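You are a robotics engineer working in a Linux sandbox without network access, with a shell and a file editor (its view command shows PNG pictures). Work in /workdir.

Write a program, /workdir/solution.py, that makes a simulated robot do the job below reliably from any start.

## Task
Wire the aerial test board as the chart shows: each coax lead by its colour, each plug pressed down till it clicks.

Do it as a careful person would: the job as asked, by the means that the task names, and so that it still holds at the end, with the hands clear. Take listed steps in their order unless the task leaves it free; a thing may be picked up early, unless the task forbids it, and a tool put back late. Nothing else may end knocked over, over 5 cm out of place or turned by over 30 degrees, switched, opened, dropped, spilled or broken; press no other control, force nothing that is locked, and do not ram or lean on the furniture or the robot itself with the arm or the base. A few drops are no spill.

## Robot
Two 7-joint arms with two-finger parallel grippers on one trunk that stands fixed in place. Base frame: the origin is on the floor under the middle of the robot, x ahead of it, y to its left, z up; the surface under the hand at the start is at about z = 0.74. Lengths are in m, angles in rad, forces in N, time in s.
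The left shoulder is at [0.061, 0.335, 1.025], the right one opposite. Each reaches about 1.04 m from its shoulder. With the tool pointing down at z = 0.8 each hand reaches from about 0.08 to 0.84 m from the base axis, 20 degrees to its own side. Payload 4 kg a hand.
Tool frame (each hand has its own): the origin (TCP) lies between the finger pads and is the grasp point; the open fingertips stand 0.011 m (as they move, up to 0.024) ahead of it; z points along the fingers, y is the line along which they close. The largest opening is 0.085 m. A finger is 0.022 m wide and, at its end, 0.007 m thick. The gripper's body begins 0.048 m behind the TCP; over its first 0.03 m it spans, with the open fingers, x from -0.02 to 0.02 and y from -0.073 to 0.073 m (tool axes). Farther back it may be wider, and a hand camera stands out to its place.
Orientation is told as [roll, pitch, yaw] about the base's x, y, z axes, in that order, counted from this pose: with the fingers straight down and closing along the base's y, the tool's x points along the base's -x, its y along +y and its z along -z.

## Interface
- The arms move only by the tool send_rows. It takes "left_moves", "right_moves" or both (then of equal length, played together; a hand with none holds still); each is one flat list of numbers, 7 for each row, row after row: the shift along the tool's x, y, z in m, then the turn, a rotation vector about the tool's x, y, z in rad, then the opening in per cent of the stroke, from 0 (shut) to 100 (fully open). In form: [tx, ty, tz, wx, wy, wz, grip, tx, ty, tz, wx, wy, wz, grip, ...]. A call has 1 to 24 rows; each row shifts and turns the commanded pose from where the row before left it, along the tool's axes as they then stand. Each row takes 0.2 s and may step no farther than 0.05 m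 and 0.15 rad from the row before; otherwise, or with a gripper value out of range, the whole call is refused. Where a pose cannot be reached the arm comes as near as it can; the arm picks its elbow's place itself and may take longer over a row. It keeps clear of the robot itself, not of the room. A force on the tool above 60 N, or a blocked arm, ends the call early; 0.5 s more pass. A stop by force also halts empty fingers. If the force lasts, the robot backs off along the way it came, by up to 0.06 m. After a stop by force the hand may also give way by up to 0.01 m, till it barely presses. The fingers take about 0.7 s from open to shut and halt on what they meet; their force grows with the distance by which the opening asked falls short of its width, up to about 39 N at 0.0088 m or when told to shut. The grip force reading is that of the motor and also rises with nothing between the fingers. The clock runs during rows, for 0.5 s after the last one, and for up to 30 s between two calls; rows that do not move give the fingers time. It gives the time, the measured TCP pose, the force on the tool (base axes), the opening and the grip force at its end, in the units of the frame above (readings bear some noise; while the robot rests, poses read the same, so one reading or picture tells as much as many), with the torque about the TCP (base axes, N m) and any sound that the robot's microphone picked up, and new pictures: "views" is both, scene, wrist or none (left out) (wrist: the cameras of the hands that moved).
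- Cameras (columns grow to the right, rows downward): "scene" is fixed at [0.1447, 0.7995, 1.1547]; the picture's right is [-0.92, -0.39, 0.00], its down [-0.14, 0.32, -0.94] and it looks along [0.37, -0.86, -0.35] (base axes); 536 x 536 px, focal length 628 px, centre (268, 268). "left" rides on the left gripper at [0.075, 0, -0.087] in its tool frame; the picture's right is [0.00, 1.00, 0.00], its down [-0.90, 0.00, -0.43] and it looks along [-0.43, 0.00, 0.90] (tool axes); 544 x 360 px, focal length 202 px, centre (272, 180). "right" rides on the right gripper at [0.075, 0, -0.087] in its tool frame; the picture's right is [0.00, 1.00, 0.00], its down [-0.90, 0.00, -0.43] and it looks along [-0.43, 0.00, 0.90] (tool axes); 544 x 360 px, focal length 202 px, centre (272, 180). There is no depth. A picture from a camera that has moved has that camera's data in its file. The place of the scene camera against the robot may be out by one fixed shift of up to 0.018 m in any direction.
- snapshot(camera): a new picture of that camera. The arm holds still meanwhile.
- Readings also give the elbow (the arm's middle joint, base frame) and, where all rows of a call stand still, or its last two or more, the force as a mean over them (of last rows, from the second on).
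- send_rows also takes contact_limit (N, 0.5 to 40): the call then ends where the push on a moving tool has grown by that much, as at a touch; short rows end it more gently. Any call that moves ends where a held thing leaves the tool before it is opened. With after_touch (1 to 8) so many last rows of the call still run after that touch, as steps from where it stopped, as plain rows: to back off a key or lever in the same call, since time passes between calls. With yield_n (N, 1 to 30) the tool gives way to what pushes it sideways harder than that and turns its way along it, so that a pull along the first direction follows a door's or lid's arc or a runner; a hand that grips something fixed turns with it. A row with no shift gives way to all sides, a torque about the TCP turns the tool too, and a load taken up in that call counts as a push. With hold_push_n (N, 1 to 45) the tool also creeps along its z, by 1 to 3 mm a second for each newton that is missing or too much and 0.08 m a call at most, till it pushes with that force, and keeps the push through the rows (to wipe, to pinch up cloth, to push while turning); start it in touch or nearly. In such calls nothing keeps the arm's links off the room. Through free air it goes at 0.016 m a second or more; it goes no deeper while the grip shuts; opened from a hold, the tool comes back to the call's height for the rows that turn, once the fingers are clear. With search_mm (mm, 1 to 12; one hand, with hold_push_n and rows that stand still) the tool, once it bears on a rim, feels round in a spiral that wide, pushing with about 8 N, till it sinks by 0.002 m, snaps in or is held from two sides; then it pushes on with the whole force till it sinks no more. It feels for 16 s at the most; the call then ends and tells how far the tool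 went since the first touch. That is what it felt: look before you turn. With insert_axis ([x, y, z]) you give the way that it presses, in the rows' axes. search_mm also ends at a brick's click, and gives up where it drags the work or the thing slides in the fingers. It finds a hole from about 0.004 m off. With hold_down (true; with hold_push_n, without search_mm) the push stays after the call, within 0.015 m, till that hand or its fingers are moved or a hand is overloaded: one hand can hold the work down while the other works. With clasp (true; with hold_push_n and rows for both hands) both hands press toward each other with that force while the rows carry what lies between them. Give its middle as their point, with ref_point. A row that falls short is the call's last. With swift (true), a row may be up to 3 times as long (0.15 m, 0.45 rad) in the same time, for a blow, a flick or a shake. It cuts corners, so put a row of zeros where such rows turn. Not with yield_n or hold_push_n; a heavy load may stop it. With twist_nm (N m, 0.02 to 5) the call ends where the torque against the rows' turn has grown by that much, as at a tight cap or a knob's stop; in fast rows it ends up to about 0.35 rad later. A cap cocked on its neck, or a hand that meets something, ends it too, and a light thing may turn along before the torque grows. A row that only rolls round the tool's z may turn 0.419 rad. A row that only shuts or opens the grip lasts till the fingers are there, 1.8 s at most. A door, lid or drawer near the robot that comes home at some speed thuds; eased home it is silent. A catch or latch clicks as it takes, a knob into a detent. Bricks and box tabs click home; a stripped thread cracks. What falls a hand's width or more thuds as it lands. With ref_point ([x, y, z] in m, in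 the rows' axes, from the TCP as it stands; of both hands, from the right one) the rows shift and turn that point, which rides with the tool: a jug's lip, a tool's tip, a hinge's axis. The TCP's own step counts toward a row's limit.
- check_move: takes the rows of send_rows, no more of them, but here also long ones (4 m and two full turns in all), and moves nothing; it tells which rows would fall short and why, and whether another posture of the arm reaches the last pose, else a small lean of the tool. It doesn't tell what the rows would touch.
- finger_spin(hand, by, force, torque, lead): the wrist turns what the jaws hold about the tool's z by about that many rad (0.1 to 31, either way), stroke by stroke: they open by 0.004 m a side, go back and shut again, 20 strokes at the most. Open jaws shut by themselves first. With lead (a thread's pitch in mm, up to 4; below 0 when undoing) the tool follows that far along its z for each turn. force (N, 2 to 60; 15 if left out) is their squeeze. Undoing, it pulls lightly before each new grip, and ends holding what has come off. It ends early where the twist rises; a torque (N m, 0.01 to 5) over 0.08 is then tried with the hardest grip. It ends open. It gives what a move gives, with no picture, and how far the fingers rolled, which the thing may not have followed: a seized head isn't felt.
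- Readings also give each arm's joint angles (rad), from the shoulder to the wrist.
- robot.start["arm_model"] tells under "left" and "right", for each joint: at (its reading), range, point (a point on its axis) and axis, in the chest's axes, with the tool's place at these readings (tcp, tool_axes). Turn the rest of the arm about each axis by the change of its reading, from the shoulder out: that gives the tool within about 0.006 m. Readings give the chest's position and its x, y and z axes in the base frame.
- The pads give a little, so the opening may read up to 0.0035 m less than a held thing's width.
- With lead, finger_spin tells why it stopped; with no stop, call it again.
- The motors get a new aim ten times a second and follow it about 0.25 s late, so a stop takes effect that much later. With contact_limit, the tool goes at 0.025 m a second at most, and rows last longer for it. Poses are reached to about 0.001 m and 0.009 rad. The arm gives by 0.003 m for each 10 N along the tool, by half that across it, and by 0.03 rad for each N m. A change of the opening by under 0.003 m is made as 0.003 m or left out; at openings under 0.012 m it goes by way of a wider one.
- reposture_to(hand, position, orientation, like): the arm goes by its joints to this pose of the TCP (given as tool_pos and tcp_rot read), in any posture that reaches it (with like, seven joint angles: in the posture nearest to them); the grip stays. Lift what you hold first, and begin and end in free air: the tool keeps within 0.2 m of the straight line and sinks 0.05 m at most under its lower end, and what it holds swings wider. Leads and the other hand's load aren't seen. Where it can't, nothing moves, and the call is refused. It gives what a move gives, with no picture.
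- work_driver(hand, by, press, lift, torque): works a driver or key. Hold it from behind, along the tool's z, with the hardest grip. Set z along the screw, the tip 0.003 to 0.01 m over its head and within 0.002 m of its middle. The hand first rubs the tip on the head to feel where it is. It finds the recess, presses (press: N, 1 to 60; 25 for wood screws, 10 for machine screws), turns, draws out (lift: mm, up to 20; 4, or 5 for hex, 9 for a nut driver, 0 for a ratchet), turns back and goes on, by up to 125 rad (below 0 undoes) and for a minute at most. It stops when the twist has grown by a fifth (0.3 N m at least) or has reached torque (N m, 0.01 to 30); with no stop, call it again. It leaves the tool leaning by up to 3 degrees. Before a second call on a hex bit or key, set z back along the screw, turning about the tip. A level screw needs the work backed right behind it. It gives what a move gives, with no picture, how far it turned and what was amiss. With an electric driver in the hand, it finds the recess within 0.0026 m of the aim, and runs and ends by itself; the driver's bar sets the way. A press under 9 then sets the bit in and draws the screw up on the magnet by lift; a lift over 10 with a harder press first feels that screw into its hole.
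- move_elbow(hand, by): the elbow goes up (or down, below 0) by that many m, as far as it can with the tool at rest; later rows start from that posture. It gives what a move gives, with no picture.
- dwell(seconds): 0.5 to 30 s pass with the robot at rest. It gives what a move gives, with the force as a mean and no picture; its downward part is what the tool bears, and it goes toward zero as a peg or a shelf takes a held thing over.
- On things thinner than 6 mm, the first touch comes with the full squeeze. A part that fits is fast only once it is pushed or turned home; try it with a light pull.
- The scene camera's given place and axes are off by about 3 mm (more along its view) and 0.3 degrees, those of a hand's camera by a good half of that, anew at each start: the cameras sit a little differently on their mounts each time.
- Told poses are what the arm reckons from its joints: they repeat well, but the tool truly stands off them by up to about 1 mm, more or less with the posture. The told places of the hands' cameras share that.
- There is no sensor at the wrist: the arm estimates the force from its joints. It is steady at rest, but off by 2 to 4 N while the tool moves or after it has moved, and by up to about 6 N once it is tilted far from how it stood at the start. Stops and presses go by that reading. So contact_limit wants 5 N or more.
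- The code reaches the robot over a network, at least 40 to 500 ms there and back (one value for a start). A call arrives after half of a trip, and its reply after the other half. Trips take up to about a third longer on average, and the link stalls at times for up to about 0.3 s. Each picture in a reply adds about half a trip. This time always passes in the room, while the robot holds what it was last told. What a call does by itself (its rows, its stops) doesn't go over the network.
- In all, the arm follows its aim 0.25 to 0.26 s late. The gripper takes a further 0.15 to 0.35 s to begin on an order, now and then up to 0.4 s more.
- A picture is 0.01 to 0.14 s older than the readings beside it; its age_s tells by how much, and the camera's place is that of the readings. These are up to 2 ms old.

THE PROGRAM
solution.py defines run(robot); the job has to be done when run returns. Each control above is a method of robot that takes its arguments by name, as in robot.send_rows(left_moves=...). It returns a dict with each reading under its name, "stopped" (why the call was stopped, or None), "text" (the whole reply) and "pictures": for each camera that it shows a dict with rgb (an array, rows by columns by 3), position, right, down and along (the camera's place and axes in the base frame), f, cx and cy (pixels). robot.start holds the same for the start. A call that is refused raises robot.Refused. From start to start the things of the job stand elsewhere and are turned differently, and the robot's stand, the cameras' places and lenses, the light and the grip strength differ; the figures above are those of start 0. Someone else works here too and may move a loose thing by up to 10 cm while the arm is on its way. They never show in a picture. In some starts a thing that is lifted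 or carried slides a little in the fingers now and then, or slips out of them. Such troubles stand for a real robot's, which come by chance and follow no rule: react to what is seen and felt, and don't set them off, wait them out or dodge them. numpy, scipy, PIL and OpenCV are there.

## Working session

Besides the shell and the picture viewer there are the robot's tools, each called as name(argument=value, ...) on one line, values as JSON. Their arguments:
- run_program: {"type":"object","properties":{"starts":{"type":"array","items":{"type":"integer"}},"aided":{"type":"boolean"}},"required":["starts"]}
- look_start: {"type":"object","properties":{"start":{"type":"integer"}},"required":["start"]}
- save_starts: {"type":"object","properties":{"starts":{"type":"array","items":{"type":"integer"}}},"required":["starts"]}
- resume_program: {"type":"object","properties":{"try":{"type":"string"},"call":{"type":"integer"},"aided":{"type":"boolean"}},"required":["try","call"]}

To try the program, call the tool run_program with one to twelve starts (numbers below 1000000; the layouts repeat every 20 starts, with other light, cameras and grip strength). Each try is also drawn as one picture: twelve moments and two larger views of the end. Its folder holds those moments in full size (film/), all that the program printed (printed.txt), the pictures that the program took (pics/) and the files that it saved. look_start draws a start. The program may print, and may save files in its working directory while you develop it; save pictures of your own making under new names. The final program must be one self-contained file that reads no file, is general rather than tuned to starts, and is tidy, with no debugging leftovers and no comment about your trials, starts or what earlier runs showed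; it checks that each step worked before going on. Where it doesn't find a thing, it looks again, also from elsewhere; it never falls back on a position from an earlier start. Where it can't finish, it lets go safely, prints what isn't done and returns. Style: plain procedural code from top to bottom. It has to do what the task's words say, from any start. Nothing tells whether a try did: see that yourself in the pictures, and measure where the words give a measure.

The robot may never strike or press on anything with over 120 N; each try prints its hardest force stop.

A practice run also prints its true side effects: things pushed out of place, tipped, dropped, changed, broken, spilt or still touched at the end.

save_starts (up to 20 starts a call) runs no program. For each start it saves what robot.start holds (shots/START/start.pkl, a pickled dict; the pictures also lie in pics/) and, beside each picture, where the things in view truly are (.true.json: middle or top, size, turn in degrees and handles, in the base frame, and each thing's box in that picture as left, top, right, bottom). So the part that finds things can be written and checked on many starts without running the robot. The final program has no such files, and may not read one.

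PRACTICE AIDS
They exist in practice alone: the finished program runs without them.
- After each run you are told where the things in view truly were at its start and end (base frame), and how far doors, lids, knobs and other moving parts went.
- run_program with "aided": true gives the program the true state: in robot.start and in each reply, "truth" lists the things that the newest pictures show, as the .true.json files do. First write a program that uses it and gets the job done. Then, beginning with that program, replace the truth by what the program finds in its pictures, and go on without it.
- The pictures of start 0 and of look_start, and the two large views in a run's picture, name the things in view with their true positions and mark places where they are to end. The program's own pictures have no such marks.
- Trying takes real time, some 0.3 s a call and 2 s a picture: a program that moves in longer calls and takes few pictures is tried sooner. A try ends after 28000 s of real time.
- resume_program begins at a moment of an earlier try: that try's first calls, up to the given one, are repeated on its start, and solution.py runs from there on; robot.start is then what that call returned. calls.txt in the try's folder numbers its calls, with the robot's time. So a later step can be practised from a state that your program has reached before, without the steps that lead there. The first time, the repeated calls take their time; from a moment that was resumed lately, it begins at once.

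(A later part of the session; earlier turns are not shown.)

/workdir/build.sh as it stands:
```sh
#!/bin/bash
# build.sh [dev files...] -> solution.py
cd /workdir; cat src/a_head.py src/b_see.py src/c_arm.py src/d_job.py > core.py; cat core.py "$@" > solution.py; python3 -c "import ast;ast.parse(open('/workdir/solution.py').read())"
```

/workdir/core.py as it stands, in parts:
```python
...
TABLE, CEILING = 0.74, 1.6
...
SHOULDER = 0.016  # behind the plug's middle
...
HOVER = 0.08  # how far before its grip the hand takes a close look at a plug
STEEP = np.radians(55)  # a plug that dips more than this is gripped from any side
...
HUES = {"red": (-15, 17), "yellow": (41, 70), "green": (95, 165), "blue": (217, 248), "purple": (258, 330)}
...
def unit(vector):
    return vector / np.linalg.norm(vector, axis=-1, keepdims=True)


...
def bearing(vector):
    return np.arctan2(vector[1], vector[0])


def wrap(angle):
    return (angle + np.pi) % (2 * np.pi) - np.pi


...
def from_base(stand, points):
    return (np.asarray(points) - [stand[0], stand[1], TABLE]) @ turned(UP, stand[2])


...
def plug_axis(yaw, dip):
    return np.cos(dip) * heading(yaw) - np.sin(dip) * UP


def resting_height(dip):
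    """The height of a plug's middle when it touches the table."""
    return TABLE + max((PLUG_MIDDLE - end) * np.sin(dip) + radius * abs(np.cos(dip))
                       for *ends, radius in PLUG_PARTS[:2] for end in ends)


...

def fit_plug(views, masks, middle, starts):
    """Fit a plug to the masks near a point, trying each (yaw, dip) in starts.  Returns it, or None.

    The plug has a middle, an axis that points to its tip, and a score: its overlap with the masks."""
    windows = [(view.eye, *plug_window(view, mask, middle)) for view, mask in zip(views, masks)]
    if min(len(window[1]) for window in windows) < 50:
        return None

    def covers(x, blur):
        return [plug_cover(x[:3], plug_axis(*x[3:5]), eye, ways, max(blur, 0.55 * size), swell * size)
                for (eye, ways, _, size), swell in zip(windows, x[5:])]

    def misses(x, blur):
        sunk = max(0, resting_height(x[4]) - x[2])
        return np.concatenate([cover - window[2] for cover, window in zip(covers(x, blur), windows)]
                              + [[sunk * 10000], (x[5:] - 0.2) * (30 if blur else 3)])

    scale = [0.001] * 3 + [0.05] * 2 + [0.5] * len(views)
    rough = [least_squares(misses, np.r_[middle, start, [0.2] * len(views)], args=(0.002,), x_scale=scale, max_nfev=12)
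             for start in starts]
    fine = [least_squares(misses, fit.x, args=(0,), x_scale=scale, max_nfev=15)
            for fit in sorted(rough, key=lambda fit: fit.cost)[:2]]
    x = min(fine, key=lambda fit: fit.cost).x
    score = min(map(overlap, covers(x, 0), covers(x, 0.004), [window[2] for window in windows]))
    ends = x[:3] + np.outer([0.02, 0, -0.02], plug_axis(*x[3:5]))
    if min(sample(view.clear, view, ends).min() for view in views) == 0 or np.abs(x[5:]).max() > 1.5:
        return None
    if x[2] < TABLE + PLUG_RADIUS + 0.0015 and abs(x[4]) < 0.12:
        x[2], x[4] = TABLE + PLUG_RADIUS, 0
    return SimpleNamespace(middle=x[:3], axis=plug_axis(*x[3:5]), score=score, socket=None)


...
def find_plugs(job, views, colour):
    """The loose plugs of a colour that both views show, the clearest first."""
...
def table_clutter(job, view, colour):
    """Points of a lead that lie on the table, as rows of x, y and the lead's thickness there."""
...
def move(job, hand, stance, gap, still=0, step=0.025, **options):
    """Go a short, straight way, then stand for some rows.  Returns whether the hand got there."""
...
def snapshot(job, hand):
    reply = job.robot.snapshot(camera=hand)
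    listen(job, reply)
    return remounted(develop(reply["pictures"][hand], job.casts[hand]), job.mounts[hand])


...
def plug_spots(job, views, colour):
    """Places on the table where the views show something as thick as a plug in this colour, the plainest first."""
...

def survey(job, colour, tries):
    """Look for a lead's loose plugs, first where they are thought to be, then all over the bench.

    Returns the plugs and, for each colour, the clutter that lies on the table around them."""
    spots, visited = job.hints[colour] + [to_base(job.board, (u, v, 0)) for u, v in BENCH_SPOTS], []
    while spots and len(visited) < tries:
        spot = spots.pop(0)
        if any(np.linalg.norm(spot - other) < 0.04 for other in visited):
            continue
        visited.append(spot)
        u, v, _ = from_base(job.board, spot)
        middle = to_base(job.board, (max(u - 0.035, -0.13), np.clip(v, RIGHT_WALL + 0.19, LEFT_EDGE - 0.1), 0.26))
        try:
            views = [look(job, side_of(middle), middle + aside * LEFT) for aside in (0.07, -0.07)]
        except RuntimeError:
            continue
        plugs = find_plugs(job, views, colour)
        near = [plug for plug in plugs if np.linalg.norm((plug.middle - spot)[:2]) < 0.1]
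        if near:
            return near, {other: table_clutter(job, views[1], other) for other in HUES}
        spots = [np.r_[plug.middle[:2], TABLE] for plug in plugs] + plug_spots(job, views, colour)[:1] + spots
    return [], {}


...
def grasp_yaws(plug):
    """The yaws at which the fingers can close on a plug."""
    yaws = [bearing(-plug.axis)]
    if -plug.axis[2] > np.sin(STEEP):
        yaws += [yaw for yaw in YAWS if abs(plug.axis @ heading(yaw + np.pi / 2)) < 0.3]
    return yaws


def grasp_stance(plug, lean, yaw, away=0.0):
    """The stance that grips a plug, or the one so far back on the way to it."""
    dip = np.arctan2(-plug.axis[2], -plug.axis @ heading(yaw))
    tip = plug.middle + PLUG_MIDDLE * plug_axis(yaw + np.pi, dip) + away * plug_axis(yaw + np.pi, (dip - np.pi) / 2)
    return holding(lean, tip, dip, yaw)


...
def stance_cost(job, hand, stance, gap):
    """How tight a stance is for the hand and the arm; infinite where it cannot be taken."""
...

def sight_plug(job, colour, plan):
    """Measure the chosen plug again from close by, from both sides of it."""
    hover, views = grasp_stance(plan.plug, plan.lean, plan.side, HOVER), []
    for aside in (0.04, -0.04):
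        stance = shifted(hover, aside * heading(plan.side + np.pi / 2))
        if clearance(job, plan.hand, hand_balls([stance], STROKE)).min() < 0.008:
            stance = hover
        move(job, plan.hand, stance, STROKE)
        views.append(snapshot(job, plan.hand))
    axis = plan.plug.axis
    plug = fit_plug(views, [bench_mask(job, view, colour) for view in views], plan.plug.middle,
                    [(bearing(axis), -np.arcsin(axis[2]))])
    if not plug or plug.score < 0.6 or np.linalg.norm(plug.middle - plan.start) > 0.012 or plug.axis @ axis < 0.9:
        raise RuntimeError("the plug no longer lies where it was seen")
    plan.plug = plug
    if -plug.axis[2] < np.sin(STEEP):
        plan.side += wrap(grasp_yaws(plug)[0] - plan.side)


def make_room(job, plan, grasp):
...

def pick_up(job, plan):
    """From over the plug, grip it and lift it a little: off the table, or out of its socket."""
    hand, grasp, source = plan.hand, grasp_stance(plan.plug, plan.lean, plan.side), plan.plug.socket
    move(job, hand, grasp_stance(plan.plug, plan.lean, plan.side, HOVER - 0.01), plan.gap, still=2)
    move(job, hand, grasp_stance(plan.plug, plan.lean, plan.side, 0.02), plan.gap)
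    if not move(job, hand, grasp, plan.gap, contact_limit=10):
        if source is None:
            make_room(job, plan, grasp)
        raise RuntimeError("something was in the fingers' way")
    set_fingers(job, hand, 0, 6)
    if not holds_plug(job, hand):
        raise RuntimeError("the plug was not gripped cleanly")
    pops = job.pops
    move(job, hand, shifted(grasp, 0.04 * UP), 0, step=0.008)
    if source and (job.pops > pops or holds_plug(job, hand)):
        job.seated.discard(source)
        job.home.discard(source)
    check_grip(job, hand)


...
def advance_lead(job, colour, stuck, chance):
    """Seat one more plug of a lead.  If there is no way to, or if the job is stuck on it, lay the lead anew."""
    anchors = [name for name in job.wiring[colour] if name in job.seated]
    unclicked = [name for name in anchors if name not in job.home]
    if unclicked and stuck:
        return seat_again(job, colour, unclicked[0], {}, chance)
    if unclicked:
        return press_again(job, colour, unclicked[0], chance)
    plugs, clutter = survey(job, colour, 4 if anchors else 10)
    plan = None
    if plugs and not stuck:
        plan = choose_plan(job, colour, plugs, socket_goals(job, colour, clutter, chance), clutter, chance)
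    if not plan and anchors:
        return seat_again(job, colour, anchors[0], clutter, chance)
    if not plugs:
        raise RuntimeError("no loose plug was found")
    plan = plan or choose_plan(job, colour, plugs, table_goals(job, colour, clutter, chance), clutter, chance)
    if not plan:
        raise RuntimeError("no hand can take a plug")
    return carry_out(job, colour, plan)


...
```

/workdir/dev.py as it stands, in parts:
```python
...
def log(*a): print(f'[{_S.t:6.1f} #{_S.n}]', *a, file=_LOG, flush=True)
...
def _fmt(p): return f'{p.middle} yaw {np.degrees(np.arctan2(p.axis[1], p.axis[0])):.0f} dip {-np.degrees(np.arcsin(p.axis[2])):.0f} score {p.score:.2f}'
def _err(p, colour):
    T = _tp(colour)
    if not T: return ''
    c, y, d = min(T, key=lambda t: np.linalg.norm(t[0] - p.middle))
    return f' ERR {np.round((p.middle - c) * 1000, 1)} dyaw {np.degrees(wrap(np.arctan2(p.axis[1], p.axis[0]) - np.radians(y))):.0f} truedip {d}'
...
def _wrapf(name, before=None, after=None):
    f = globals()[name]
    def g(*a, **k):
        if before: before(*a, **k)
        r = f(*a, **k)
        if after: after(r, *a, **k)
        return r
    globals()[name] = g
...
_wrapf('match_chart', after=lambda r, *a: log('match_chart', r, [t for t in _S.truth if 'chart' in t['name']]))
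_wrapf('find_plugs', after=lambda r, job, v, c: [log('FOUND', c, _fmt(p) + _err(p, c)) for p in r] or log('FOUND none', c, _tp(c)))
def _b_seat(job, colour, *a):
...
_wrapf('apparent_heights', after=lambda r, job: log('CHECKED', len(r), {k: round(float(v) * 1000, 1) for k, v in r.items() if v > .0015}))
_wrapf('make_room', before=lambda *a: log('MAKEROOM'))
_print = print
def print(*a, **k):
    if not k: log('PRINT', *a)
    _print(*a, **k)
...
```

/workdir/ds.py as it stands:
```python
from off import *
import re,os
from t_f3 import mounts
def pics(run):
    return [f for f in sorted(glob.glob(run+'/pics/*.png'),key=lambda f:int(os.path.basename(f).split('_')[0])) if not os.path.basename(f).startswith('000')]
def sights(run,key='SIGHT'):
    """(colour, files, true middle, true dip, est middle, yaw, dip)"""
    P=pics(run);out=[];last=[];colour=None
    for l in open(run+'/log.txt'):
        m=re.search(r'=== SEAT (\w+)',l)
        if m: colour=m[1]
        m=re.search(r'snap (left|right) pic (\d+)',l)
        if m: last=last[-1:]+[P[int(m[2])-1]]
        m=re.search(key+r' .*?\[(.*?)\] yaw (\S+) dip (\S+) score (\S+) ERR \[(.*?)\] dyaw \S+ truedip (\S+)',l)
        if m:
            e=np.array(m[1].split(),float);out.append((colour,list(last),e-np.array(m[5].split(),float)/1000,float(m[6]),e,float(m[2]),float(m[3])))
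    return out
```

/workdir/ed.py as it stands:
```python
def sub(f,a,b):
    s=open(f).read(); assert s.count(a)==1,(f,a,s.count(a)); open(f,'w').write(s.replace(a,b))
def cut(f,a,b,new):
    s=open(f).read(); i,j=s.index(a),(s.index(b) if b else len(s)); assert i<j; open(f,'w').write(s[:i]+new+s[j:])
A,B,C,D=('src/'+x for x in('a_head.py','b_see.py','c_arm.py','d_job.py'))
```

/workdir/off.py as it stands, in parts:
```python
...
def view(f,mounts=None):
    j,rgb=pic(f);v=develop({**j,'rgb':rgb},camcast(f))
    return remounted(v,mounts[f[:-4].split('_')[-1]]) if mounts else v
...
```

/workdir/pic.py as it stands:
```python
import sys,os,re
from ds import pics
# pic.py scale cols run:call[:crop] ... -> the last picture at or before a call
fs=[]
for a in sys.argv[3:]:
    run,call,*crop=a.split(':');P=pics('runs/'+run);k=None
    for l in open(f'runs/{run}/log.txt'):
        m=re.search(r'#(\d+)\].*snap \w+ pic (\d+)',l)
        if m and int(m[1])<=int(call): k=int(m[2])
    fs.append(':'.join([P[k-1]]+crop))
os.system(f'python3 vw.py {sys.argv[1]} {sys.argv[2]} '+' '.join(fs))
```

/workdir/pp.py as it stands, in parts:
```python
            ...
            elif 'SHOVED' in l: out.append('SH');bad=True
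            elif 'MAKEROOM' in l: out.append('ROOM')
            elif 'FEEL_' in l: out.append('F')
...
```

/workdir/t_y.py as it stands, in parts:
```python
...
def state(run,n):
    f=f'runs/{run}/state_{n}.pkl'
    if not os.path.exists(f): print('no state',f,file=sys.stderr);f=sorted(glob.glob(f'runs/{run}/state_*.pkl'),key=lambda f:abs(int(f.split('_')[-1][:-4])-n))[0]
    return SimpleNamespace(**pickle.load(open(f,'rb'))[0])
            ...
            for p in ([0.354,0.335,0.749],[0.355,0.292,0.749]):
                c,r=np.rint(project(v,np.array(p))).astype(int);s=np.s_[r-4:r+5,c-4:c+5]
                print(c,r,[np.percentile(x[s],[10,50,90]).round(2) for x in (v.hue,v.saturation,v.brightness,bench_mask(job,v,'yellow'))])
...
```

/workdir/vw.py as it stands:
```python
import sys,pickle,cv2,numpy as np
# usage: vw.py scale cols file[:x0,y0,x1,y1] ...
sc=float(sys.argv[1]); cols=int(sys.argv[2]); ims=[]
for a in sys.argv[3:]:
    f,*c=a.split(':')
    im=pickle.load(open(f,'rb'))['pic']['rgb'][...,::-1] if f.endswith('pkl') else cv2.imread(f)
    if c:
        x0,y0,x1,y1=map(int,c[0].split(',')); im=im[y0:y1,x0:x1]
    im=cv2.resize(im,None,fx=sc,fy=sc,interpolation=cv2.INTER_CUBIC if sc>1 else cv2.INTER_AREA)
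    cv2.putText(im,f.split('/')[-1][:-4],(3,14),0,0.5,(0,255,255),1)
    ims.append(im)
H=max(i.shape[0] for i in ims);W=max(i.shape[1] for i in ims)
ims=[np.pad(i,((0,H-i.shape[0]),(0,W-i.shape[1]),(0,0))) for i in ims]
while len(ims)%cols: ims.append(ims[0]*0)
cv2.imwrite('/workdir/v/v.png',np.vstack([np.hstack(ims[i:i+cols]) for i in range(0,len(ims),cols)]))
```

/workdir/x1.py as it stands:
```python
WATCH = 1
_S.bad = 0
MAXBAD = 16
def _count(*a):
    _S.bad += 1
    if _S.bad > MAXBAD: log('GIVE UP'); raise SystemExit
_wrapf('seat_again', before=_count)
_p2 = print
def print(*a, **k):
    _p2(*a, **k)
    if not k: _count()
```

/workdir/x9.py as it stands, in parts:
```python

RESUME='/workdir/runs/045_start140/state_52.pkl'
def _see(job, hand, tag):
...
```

View /workdir/v/v.png

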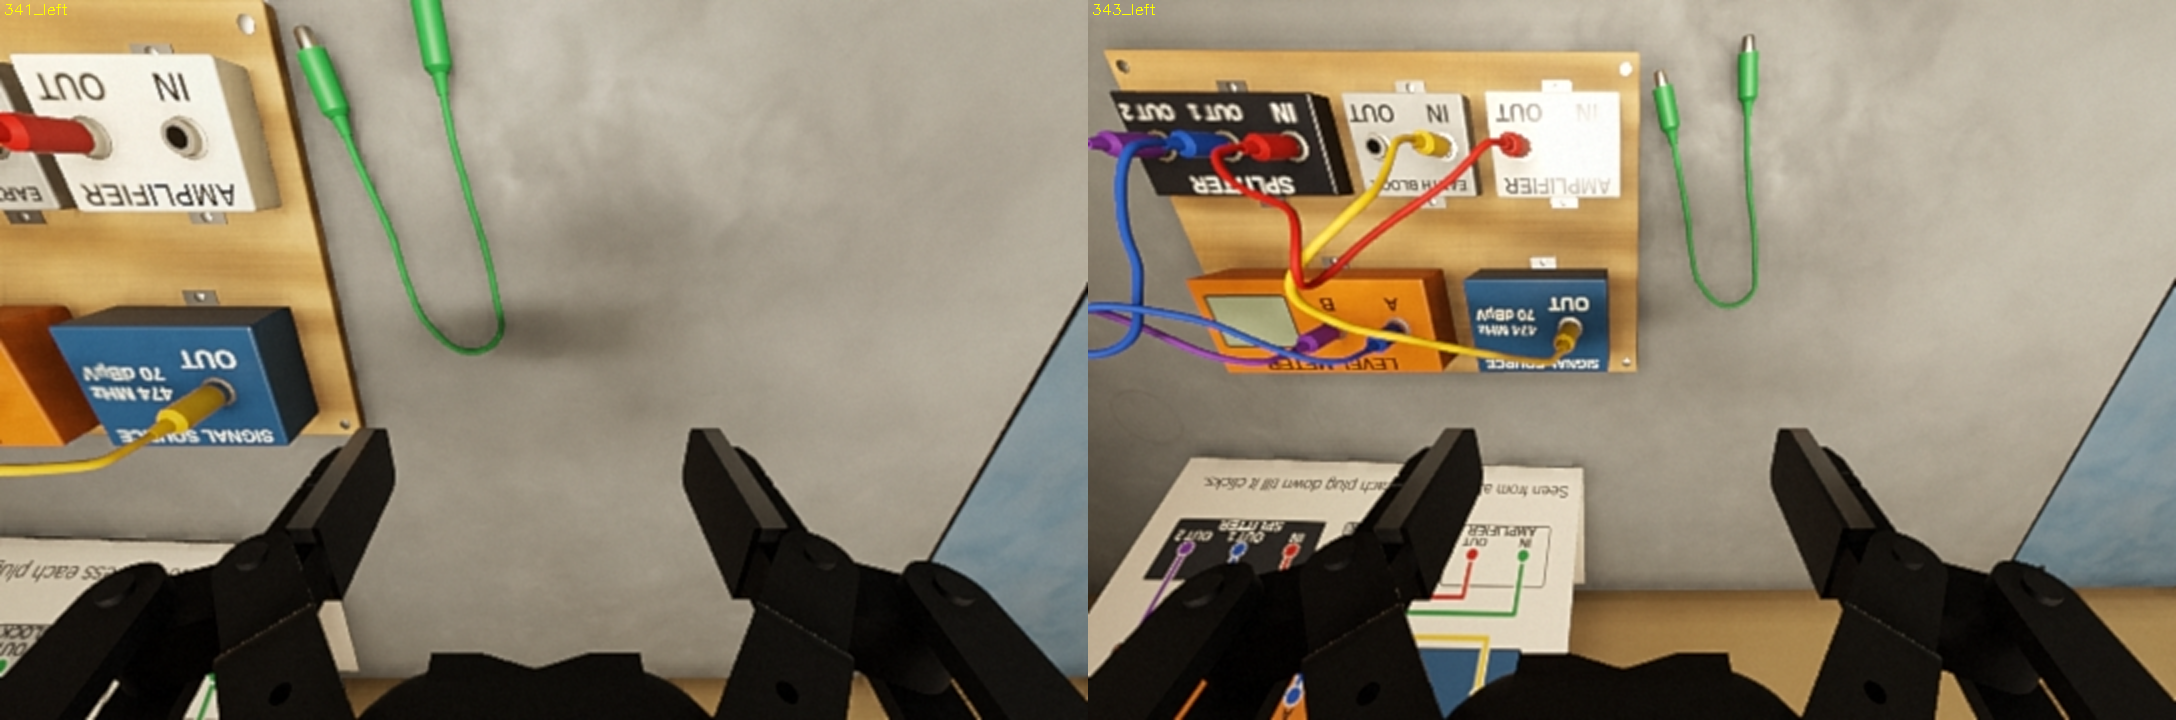

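```bash
cd /workdir; grep "FOUND\|PLAN\|PRINT\|SIGHT\|SEAT" runs/045_start154/log.txt | awk -F'#' '{split($2,a,"]"); if (a[1]>=372 && a[1]<=665) print}' | cut -c9-150; python pic.py 1 3 045_start154:378 045_start154:416 045_start154:461 045_start154:565 045_start154:587 045_start154:612
```

```text
#373] === SEAT red real 604
#379] FOUND red [0.5459 0.4651 0.7475] yaw 157 dip -0 score 0.89 ERR [ 0.9 -0.9 -0.5] dyaw 0 truedip 0
#379] FOUND red [0.5297 0.4241 0.7475] yaw 157 dip -0 score 0.87 ERR [ 1.7 -0.9 -0.5] dyaw -0 truedip 0
#379] PLAN left amplifier OUT tilt 0 cost 8.6 lean 38 gyaw -23 yaw 30 gap 0.032 land [0.419 0.357] plug [0.5297 0.4241 0.7475] sense 0 bend 90
#384] SIGHT [0.5291 0.4246 0.7475] yaw 157 dip -0 score 0.88 ERR [ 1.1 -0.4 -0.5] dyaw -0 truedip 0
#406] === SEAT red real 654
#413] FOUND red [0.4804 0.2788 0.7534] yaw 136 dip 22 score 0.84 ERR [ 0.4  0.8 -0.6] dyaw 15 truedip 25
#413] PLAN left splitter IN tilt 0 cost 11.3 lean 38 gyaw -44 yaw 0 gap 0.023 land None plug [0.4804 0.2788 0.7534] sense 1 bend 90 top [ 0.47
#419] SIGHT [0.4806 0.2784 0.7517] yaw 135 dip 18 score 0.86 ERR [ 0.6  0.4 -2.3] dyaw 14 truedip 25
#432] PRINT red lead: something was in the fingers' way
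#432] === SEAT red real 679
#436] FOUND red [0.4811 0.2778 0.7503] yaw 136 dip 12 score 0.85 ERR [ 0.1 -0.2 -0.7] dyaw 12 truedip 18
#436] PLAN left splitter IN tilt 0 cost 11.2 lean 45 gyaw -44 yaw -0 gap 0.023 land None plug [0.4811 0.2778 0.7503] sense 1 bend 90 top [ 0.4
#442] SIGHT [0.4812 0.2781 0.7507] yaw 136 dip 14 score 0.89 ERR [ 0.2  0.1 -0.3] dyaw 12 truedip 18
#455] PRINT red lead: something was in the fingers' way
#455] === SEAT red real 698
#459] FOUND red [0.4808 0.2771 0.7506] yaw 133 dip 14 score 0.88 ERR [ 0.8  0.1 -1.4] dyaw 9 truedip 18
#459] PLAN left amplifier OUT tilt 0 cost 12.1 lean 38 gyaw 15 yaw 15 gap 0.032 land [0.4955 0.361 ] plug [0.4699 0.1174 0.798 ] sense 0 bend 
#471] PRINT red lead: the plug slipped out of the fingers
#471] === SEAT red real 716
#477] FOUND red [0.4834 0.152  0.7845] yaw -131 dip 4 score 0.85 ERR [ 0.4 -0.  -1.5] dyaw -178 truedip 0
#477] FOUND red [0.4997 0.2611 0.7475] yaw 149 dip -0 score 0.81 ERR [-0.3 -0.9 -0.5] dyaw 11 truedip 2
#477] PLAN left amplifier OUT tilt 0 cost 11.5 lean 45 gyaw 49 yaw 15 gap 0.032 land [0.4955 0.361 ] plug [0.4834 0.152  0.7845] sense 0 bend 
#483] SIGHT [0.482  0.152  0.7846] yaw -133 dip 5 score 0.86 ERR [-1.  -0.  -1.4] dyaw -180 truedip 0
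#518] === SEAT red real 812
#526] FOUND red [0.5031 0.2515 0.7514] yaw 116 dip 16 score 0.87 ERR [ 0.1 -0.5 -1.6] dyaw 12 truedip 21
#526] PLAN right splitter IN tilt 0 cost 11.4 lean 38 gyaw -64 yaw -15 gap 0.023 land None plug [0.5031 0.2515 0.7514] sense 1 bend 90 top [ 0
#534] SIGHT [0.5022 0.2536 0.7529] yaw 116 dip 21 score 0.91 ERR [-0.8  1.6 -0.1] dyaw 12 truedip 21
#556] === SEAT green real 870
#565] FOUND green [0.4663 0.2182 0.7492] yaw 173 dip -8 score 0.72 ERR [0.3 2.2 1.2] dyaw -7 truedip 0
#565] PLAN NONE
#565] PLAN NONE
#565] PRINT green lead: no hand can take a plug
#565] === SEAT green real 882
#569] FOUND green [0.4632 0.2323 0.7475] yaw -163 dip -0 score 0.79 ERR [ 0.2 -2.7 -0.5] dyaw 4 truedip 0
#569] FOUND green [0.4662 0.2178 0.7491] yaw 174 dip -7 score 0.74 ERR [0.2 1.8 1.1] dyaw -6 truedip 0
#569] PLAN left amplifier IN tilt 0 cost 15.5 lean 45 gyaw 17 yaw -135 gap 0.023 land [0.3259 0.3616] plug [0.4632 0.2323 0.7475] sense 0 bend
#575] SIGHT [0.4627 0.2338 0.7491] yaw -164 dip -8 score 0.81 ERR [-0.3 -1.2  1.1] dyaw 3 truedip 0
#582] PRINT green lead: something was in the fingers' way
#582] === SEAT green real 900
#587] FOUND green [0.4669 0.2166 0.7475] yaw 178 dip -0 score 0.78 ERR [0.9 0.6 0.5] dyaw -2 truedip 0
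#587] PLAN NONE
#587] PRINT green lead: no hand can take a plug
#587] === SEAT green real 905
#593] FOUND green [0.4665 0.2165 0.7491] yaw 177 dip -6 score 0.80 ERR [0.5 0.5 2.1] dyaw -3 truedip 0
#593] PLAN NONE
#593] PLAN NONE
#593] PRINT green lead: no hand can take a plug
#593] === SEAT green real 914
#599] FOUND green [0.4638 0.2348 0.7475] yaw -165 dip -0 score 0.78 ERR [ 0.8 -1.2 -0.5] dyaw 2 truedip 0
#599] FOUND green [0.4668 0.2167 0.7475] yaw 177 dip -0 score 0.77 ERR [0.8 0.7 0.5] dyaw -3 truedip 0
#599] PLAN left amplifier IN tilt 0 cost 16.6 lean 31 gyaw 15 yaw -135 gap 0.023 land [0.3259 0.3616] plug [0.4638 0.2348 0.7475] sense 0 bend
#605] SIGHT [0.4627 0.2355 0.7475] yaw -167 dip -0 score 0.85 ERR [-0.3 -0.5 -0.5] dyaw 0 truedip 0
#612] PRINT green lead: something was in the fingers' way
#612] === SEAT green real 934
#616] FOUND green [0.4674 0.2123 0.7475] yaw -178 dip -0 score 0.84 ERR [ 1.4 -0.7  0.5] dyaw 0 truedip 0
#616] FOUND green [0.4639 0.2354 0.7475] yaw -167 dip -0 score 0.83 ERR [ 0.9 -0.6 -0.5] dyaw 0 truedip 0
#616] PLAN left None tilt 0 cost 8.3 lean 20 gyaw 13 yaw -0 gap 0.023 land [0.6497 0.3844] plug [0.4639 0.2354 0.7475] sense 0 bend -90 top 
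#622] SIGHT [0.463  0.2357 0.7475] yaw -167 dip -0 score 0.89 ERR [ 0.  -0.3 -0.5] dyaw -0 truedip 0
#629] PRINT green lead: something was in the fingers' way
#629] === SEAT green real 944
#633] FOUND green [0.4677 0.2105 0.7475] yaw -178 dip -0 score 0.84 ERR [ 0.7 -0.5  0.5] dyaw -1 truedip 0
#633] FOUND green [0.4638 0.2354 0.7475] yaw -167 dip -0 score 0.83 ERR [ 0.8 -0.6 -0.5] dyaw 0 truedip 0
#633] PLAN left amplifier IN tilt 0 cost 16.0 lean 31 gyaw 13 yaw -135 gap 0.023 land [0.3474 0.3755] plug [0.4638 0.2354 0.7475] sense 0 bend
#639] SIGHT [0.4627 0.2358 0.7475] yaw -167 dip -0 score 0.89 ERR [-0.3 -0.2 -0.5] dyaw -0 truedip 0
#662] === SEAT green real 983
```

View /workdir/v/v.png

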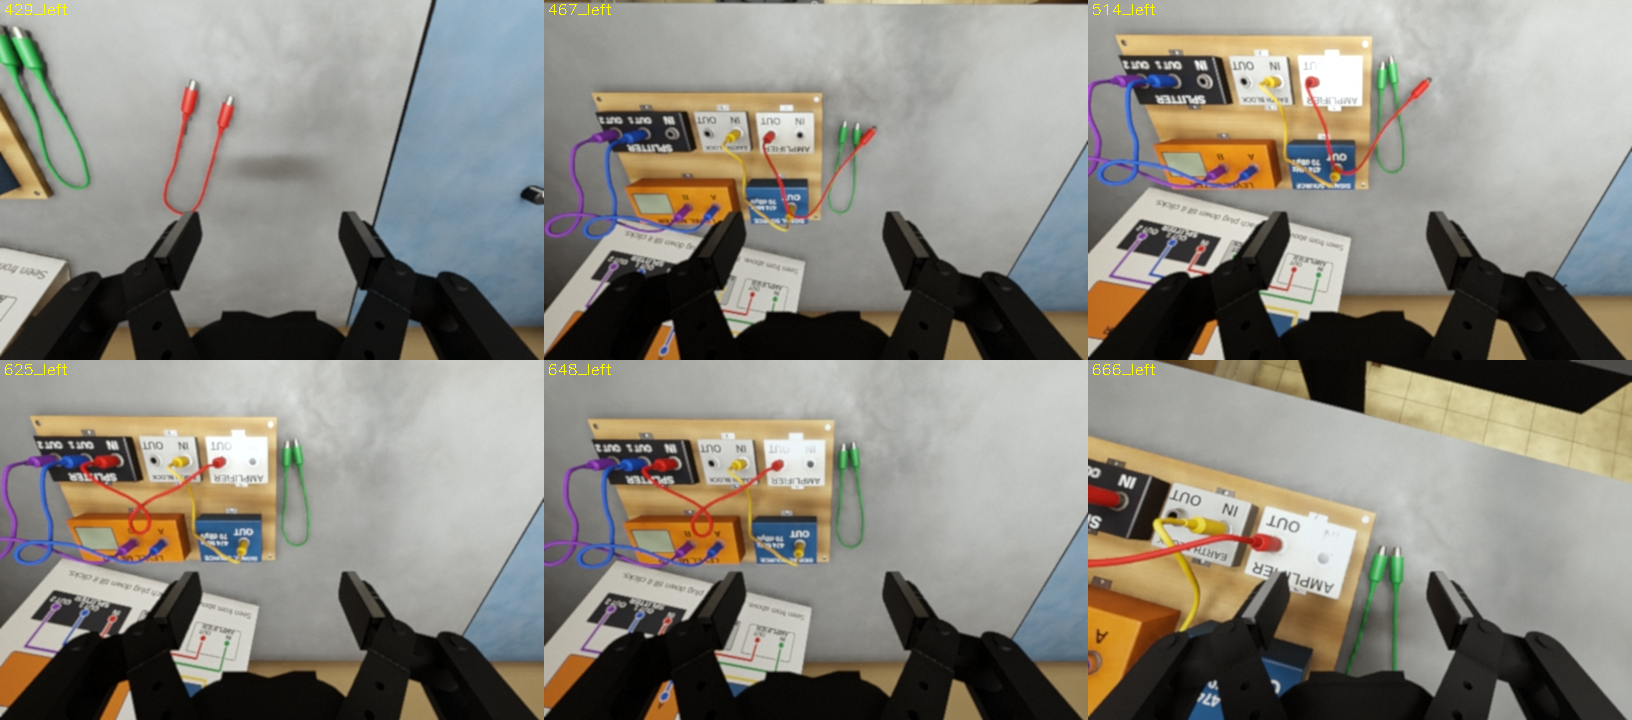

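```bash
cd /workdir; cat > e4.py <<'E'
from ed import *
sub(B,'''def fit_plug(views, masks, middle, starts):
    """Fit a plug to the masks near a point, trying each (yaw, dip) in starts.  Returns it, or None.

    The plug has a middle, an axis that points to its tip, and a score: its overlap with the masks."""''',
'''def fit_plug(views, masks, middle, starts):
    """Fit a plug to the masks near a point, trying each (yaw, dip) in starts.  Returns it, or None.

    The plug has a middle, an axis that points to its tip, and a score: its overlap with the masks.
    In a single view, it is taken to touch the table."""''')
sub(B,'''        sunk = max(0, resting_height(x[4]) - x[2])
''','''        sunk = max(0 if len(views) > 1 else -1, resting_height(x[4]) - x[2])
''')
sub(B,'ends = x[:3] + np.outer([0.02, 0, -0.02], plug_axis(*x[3:5]))','ends = x[:3] + np.outer([0.026, 0, -0.026], plug_axis(*x[3:5]))')
sub(D,'''def survey(job, colour, tries):
    """Look for a lead's loose plugs, first where they are thought to be, then all over the bench.
''','''def survey(job, colour, tries, chance):
    """Look for a lead's loose plugs, first where they are thought to be, then all over the bench.
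''')
sub(D,'''        u, v, _ = from_base(job.board, spot)
        middle = to_base''','''        u, v = (value + 0.01 * (chance() - chance()) for value in from_base(job.board, spot)[:2])
        middle = to_base''')
sub(D,'''        near = [plug for plug in plugs if np.linalg.norm((plug.middle - spot)[:2]) < 0.1]
        if near:
            return near, {other: table_clutter(job, views[1], other) for other in HUES}
        spots = [np.r_[plug.middle[:2], TABLE] for plug in plugs] + plug_spots(job, views, colour)[:1] + spots
''','''        found = [np.r_[plug.middle[:2], TABLE] for plug in plugs]
        near = [plug for plug, place in zip(plugs, found) if np.linalg.norm(place - spot) < 0.1]
        if near:
            job.hints[colour] = found + job.hints[colour]
            return near, {other: table_clutter(job, views[1], other) for other in HUES}
        spots = found + plug_spots(job, views, colour)[:1] + spots
''')
sub(D,'survey(job, colour, 4 if anchors else 10)','survey(job, colour, 4 if anchors else 10, chance)')
E
python e4.py; ./build.sh; cat > t_1v2.py <<'E'
from t_y import *
job=state('045_start140',52)
L=open('runs/051_start140/log.txt').read();P=pics('runs/051_start140');off=len(P)-len(re.findall(r'snap \w+ pic',L))
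for m in re.finditer(r'snap \w+ pic (\d+).*\n.*TRUE (.*?) (\[\(.*)',L):
    T=eval(m[3].replace('array','np.array'))[1];v=view(P[off+int(m[1])-1],job.mounts);t=time.time()
    pl=find_plugs(job,[v],'purple')
    print(m[2],T[0],T[2],[(((p.middle-T[0])*1000).round(1),round(np.degrees(bearing(p.axis))),round(-np.degrees(np.arcsin(p.axis[2]))),round(p.score,2)) for p in pl],round(time.time()-t,1))
E
python t_1v2.py
```

```text
start [ 0.425 -0.377  0.753] 22 [(array([-0.5, -0.6, -3.1]), -120, 10, np.float64(0.91))] 1.3
0.07 [ 0.442 -0.368  0.755] 28 [(array([ 0.9, -1.1,  1.8]), -119, 32, np.float64(0.88))] 0.9
0.045 [ 0.439 -0.367  0.752] 18 [(array([ 0.2, -1.3,  3.4]), -112, 28, np.float64(0.91))] 0.8
0.03 [ 0.393 -0.399  0.751] 18 [(array([ 0.2, -0.3,  1.5]), -115, 20, np.float64(0.92))] 0.9
0.02 [ 0.394 -0.397  0.749] 6 [(array([-1. , -1.1,  0.4]), -114, -9, np.float64(0.9))] 2.1
0.01 [ 0.393 -0.396  0.748] 0 [(array([ 0.1, -0.9,  1.9]), -111, -11, np.float64(0.88))] 1.1
0 [ 0.39  -0.394  0.749] -7 [(array([-0.2, -1.5,  2.3]), -111, -19, np.float64(0.91))] 2.3
gap 0.022 [ 0.383 -0.393  0.748] 0 [(array([ 0.2, -0. , -0.5]), -112, 0, np.float64(0.94))] 0.8
gap 0.017 [ 0.382 -0.393  0.748] 0 [(array([ 0.6,  0.3, -0.5]), -111, 0, np.float64(0.94))] 0.7
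gap 0 [ 0.376 -0.388  0.748] 0 [(array([ 0.3,  0.2, -0.5]), -111, 0, np.float64(0.94))] 1.1
```

```bash
cd /workdir; cat > e4.py <<'E'
from ed import *
sub(D,'''    plan.plug = plug
    if -plug.axis[2] < np.sin(STEEP):
        plan.side += wrap(grasp_yaws(plug)[0] - plan.side)

''','''    aim_at(plan, plug)


def pushed_plug(job, colour, plan):
    """A second plug as the hand's camera now shows it, if the hand has pushed it away by its cord; else None."""
    view = snapshot(job, plan.hand)
    for plug in find_plugs(job, [view], colour):
        ends = plug.middle + np.outer([SHOULDER, -SHOULDER], plug.axis)
        planned = plan.plug.middle + np.outer([SHOULDER, -SHOULDER], plan.plug.axis)
        if 0.004 < np.linalg.norm(np.cross(unit(ends - view.eye), planned - view.eye), axis=1).max() < 0.08:
            return plug
    return None


def close_in(job, colour, plan):
    """Bring the fingers just over the plug, and after it if it gives way."""
    move(job, plan.hand, grasp_stance(plan.plug, plan.lean, plan.side, HOVER - 0.01), plan.gap, still=2)
    for _ in range(4):
        move(job, plan.hand, grasp_stance(plan.plug, plan.lean, plan.side, 0.02), plan.gap)
        plug = plan.anchor in job.seated and plan.plug.middle[2] < TABLE + 0.03 and pushed_plug(job, colour, plan)
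        if not plug:
            return
        aim_at(plan, plug)
        if np.isinf(stance_cost(job, plan.hand, grasp_stance(plug, plan.lean, plan.side), plan.gap)):
            break
    raise RuntimeError("the plug slid away from the fingers")

''')
sub(D,'''def sight_plug(job, colour, plan):''','''def aim_at(plan, plug):
    """Suit a plan to its plug as that has now been seen."""
    plan.plug = plug
    if -plug.axis[2] < np.sin(STEEP):
        plan.side += wrap(grasp_yaws(plug)[0] - plan.side)


def sight_plug(job, colour, plan):''')
sub(D,'''    """From over the plug, grip it and lift it a little: off the table, or out of its socket."""
''','''    """From just over the plug, grip it and lift it a little: off the table, or out of its socket."""
''')
sub(D,'''    move(job, hand, grasp_stance(plan.plug, plan.lean, plan.side, HOVER - 0.01), plan.gap, still=2)
    move(job, hand, grasp_stance(plan.plug, plan.lean, plan.side, 0.02), plan.gap)
    if not move''','''    if not move''')
sub(D,'''        pick_up(job, plan)
''','''        close_in(job, colour, plan)
        pick_up(job, plan)
''')
s=open('dev.py').read()
s=s.replace("_wrapf('make_room'","""_wrapf('pushed_plug', after=lambda r, job, c, plan: log('LAST planned', _fmt(plan.plug) + _err(plan.plug, c), '| PUSHED ' + _fmt(r) + _err(r, c) if r else ''))
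_wrapf('make_room'""").replace("after=lambda r, job, v, c: [log('FOUND', c,","after=lambda r, job, v, c: [log('FOUND' if len(v) > 1 else 'ONEVIEW', c,").replace("or log('FOUND none'","or log('FOUND none' if len(v) > 1 else 'ONEVIEW none'")
open('dev.py','w').write(s)
s=open('pp.py').read()
s=s.replace("            elif 'MAKEROOM'","            elif 'PUSHED' in l: out.append('PUSHED');bad=True\n            elif 'MAKEROOM'")
open('pp.py','w').write(s)
E
python e4.py; cat > x9.py <<'E'

RESUME='/workdir/runs/045_start140/state_52.pkl'
def _stop(*a): raise SystemExit
_wrapf('press_home', after=_stop)
E
./build.sh dev.py x1.py x9.py
```

```text
(no output)
```

resume_program(try="045_start140", call=52, aided=true)

```text
start 140: the program ran to its end; ended at 220 s after 72 calls; force stops 0; side effects: none; picture: runs/052_start140/film.png
truly, at the start (base frame, m): yellow coax lead middle [0.466, 0.192, 0.743]; yellow coax plug middle [0.365, 0.203, 0.747], turned -84.0 degrees; yellow coax plug middle [0.369, 0.16, 0.747], turned -84.0 degrees; green coax lead middle [0.573, 0.23, 0.743]; green coax plug middle [0.477, 0.194, 0.747], turned -57.0 degrees; green coax plug middle [0.502, 0.158, 0.747], turned -57.0 degrees; red coax lead middle [0.609, 0.338, 0.743]; red coax plug middle [0.527, 0.399, 0.747], turned -114.0 degrees; red coax plug middle [0.509, 0.359, 0.747], turned -114.0 degrees; blue coax lead middle [0.526, -0.473, 0.743]; blue coax plug middle [0.427, -0.446, 0.747], turned -93.0 degrees; blue coax plug middle [0.425, -0.49, 0.747], turned -93.0 degrees; purple coax lead middle [0.454, -0.271, 0.75]; purple coax plug middle [0.354, -0.245, 0.747], turned -65.0 degrees; purple coax plug middle [0.372, -0.285, 0.747], turned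 -65.0 degrees; wiring chart middle [0.78, -0.071, 0.873], turned -91.0 degrees
truly, at the end (base frame, m): yellow coax lead middle [0.466, 0.192, 0.743]; yellow coax plug middle [0.365, 0.203, 0.747], turned -84.0 degrees; yellow coax plug middle [0.369, 0.16, 0.747], turned -84.0 degrees; green coax lead middle [0.573, 0.23, 0.743]; green coax plug middle [0.477, 0.194, 0.747], turned -57.0 degrees; green coax plug middle [0.502, 0.158, 0.747], turned -57.0 degrees; red coax lead middle [0.609, 0.338, 0.743]; red coax plug middle [0.527, 0.399, 0.747], turned -114.0 degrees; red coax plug middle [0.509, 0.359, 0.747], turned -114.0 degrees; blue coax lead middle [0.526, -0.473, 0.743]; blue coax plug middle [0.427, -0.446, 0.747], turned -93.0 degrees; blue coax plug middle [0.425, -0.49, 0.747], turned -93.0 degrees; purple coax lead middle [0.555, -0.229, 0.852]; purple coax plug middle [0.47, -0.234, 0.794], turned -134.0 degrees; purple coax plug middle [0.6, -0.142, 0.812], turned -31.0 degrees; wiring chart middle [0.78, -0.071, 0.873], turned -91.0 degrees
purple lead: the plug slid away from the fingers
```

```bash
cd /workdir; R=$(ls -d runs/*_start140 | tail -1); echo $R; grep "LAST\|SIGHT\|PLAN\|INHAND\|PRINT\|PRESSED\|ONEV" $R/log.txt | cut -c1-250
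```

```text
runs/052_start140
[ 113.1 #59] PLAN right meter B tilt 0 cost 3.1 lean 45 gyaw 56 yaw -60 gap 0.032 land None plug [ 0.4254 -0.3772  0.7526] sense -1 bend -90 top [ 0.6005 -0.1423]
[ 135.4 #70] SIGHT [ 0.4251 -0.3774  0.7535] yaw -123 dip 22 score 0.90 ERR [ 0.1 -0.4  0.5] dyaw 45 truedip 22
[ 138.8 #73] ONEVIEW purple [ 0.4382 -0.3668  0.7498] yaw -101 dip 10 score 0.91 ERR [0.2 0.2 1.8] dyaw 4 truedip 3
[ 138.8 #73] LAST planned [ 0.4251 -0.3774  0.7535] yaw -123 dip 22 score 0.90 ERR [-12.9 -10.4   5.5] dyaw -18 truedip 3 | PUSHED [ 0.4382 -0.3668  0.7498] yaw -101 dip 10 score 0.91 ERR [0.2 0.2 1.8] dyaw 4 truedip 3
[ 141.0 #75] ONEVIEW purple [ 0.4336 -0.3752  0.751 ] yaw -101 dip 16 score 0.94 ERR [ 0.6 -0.2 -1. ] dyaw 9 truedip 18
[ 141.0 #75] LAST planned [ 0.4382 -0.3668  0.7498] yaw -101 dip 10 score 0.91 ERR [ 5.2  8.2 -2.2] dyaw 9 truedip 18 | PUSHED [ 0.4336 -0.3752  0.751 ] yaw -101 dip 16 score 0.94 ERR [ 0.6 -0.2 -1. ] dyaw 9 truedip 18
[ 143.0 #77] ONEVIEW purple [ 0.4266 -0.381   0.7475] yaw -110 dip -0 score 0.92 ERR [-0.4 -1.  -4.5] dyaw 14 truedip 18
[ 143.0 #77] LAST planned [ 0.4336 -0.3752  0.751 ] yaw -101 dip 16 score 0.94 ERR [ 6.6  4.8 -1. ] dyaw 23 truedip 18 | PUSHED [ 0.4266 -0.381   0.7475] yaw -110 dip -0 score 0.92 ERR [-0.4 -1.  -4.5] dyaw 14 truedip 18
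[ 145.8 #79] ONEVIEW purple [ 0.4159 -0.3896  0.7506] yaw -122 dip 14 score 0.95 ERR [-0.1 -0.6  1.6] dyaw 1 truedip 5
[ 145.8 #79] LAST planned [ 0.4266 -0.381   0.7475] yaw -110 dip -0 score 0.92 ERR [10.6  8.  -1.5] dyaw 13 truedip 5 | PUSHED [ 0.4159 -0.3896  0.7506] yaw -122 dip 14 score 0.95 ERR [-0.1 -0.6  1.6] dyaw 1 truedip 5
[ 152.7 #83] PRINT purple lead: the plug slid away from the fingers
[ 165.0 #93] PLAN right meter B tilt 0 cost 2.5 lean 45 gyaw 166 yaw 300 gap 0.032 land None plug [ 0.5464 -0.3163  0.7513] sense 1 bend 90 top [ 0.6005 -0.1423]
[ 177.5 #100] SIGHT [ 0.5464 -0.3166  0.7514] yaw -14 dip 17 score 0.91 ERR [ 1.4  0.4 -0.6] dyaw -152 truedip 18
[ 181.1 #103] ONEVIEW purple [ 0.5465 -0.3166  0.7494] yaw -14 dip 8 score 0.93 ERR [ 1.5  0.4 -2.6] dyaw -152 truedip 18
[ 181.1 #103] LAST planned [ 0.5464 -0.3166  0.7514] yaw -14 dip 17 score 0.91 ERR [ 1.4  0.4 -0.6] dyaw -152 truedip 18 
[ 188.0 #107] INHAND off [-0.2 -0.4 -0.7] dip 18 want 17
[ 203.9 #115] INHAND off [ 0.1  0.1 -0.8] dip 89 want 90
[ 213.0 #119] PRESSED off [-0.2  0.1 -0.9] 
```

```bash
cd /workdir; ./build.sh dev.py
```

```text
(no output)
```

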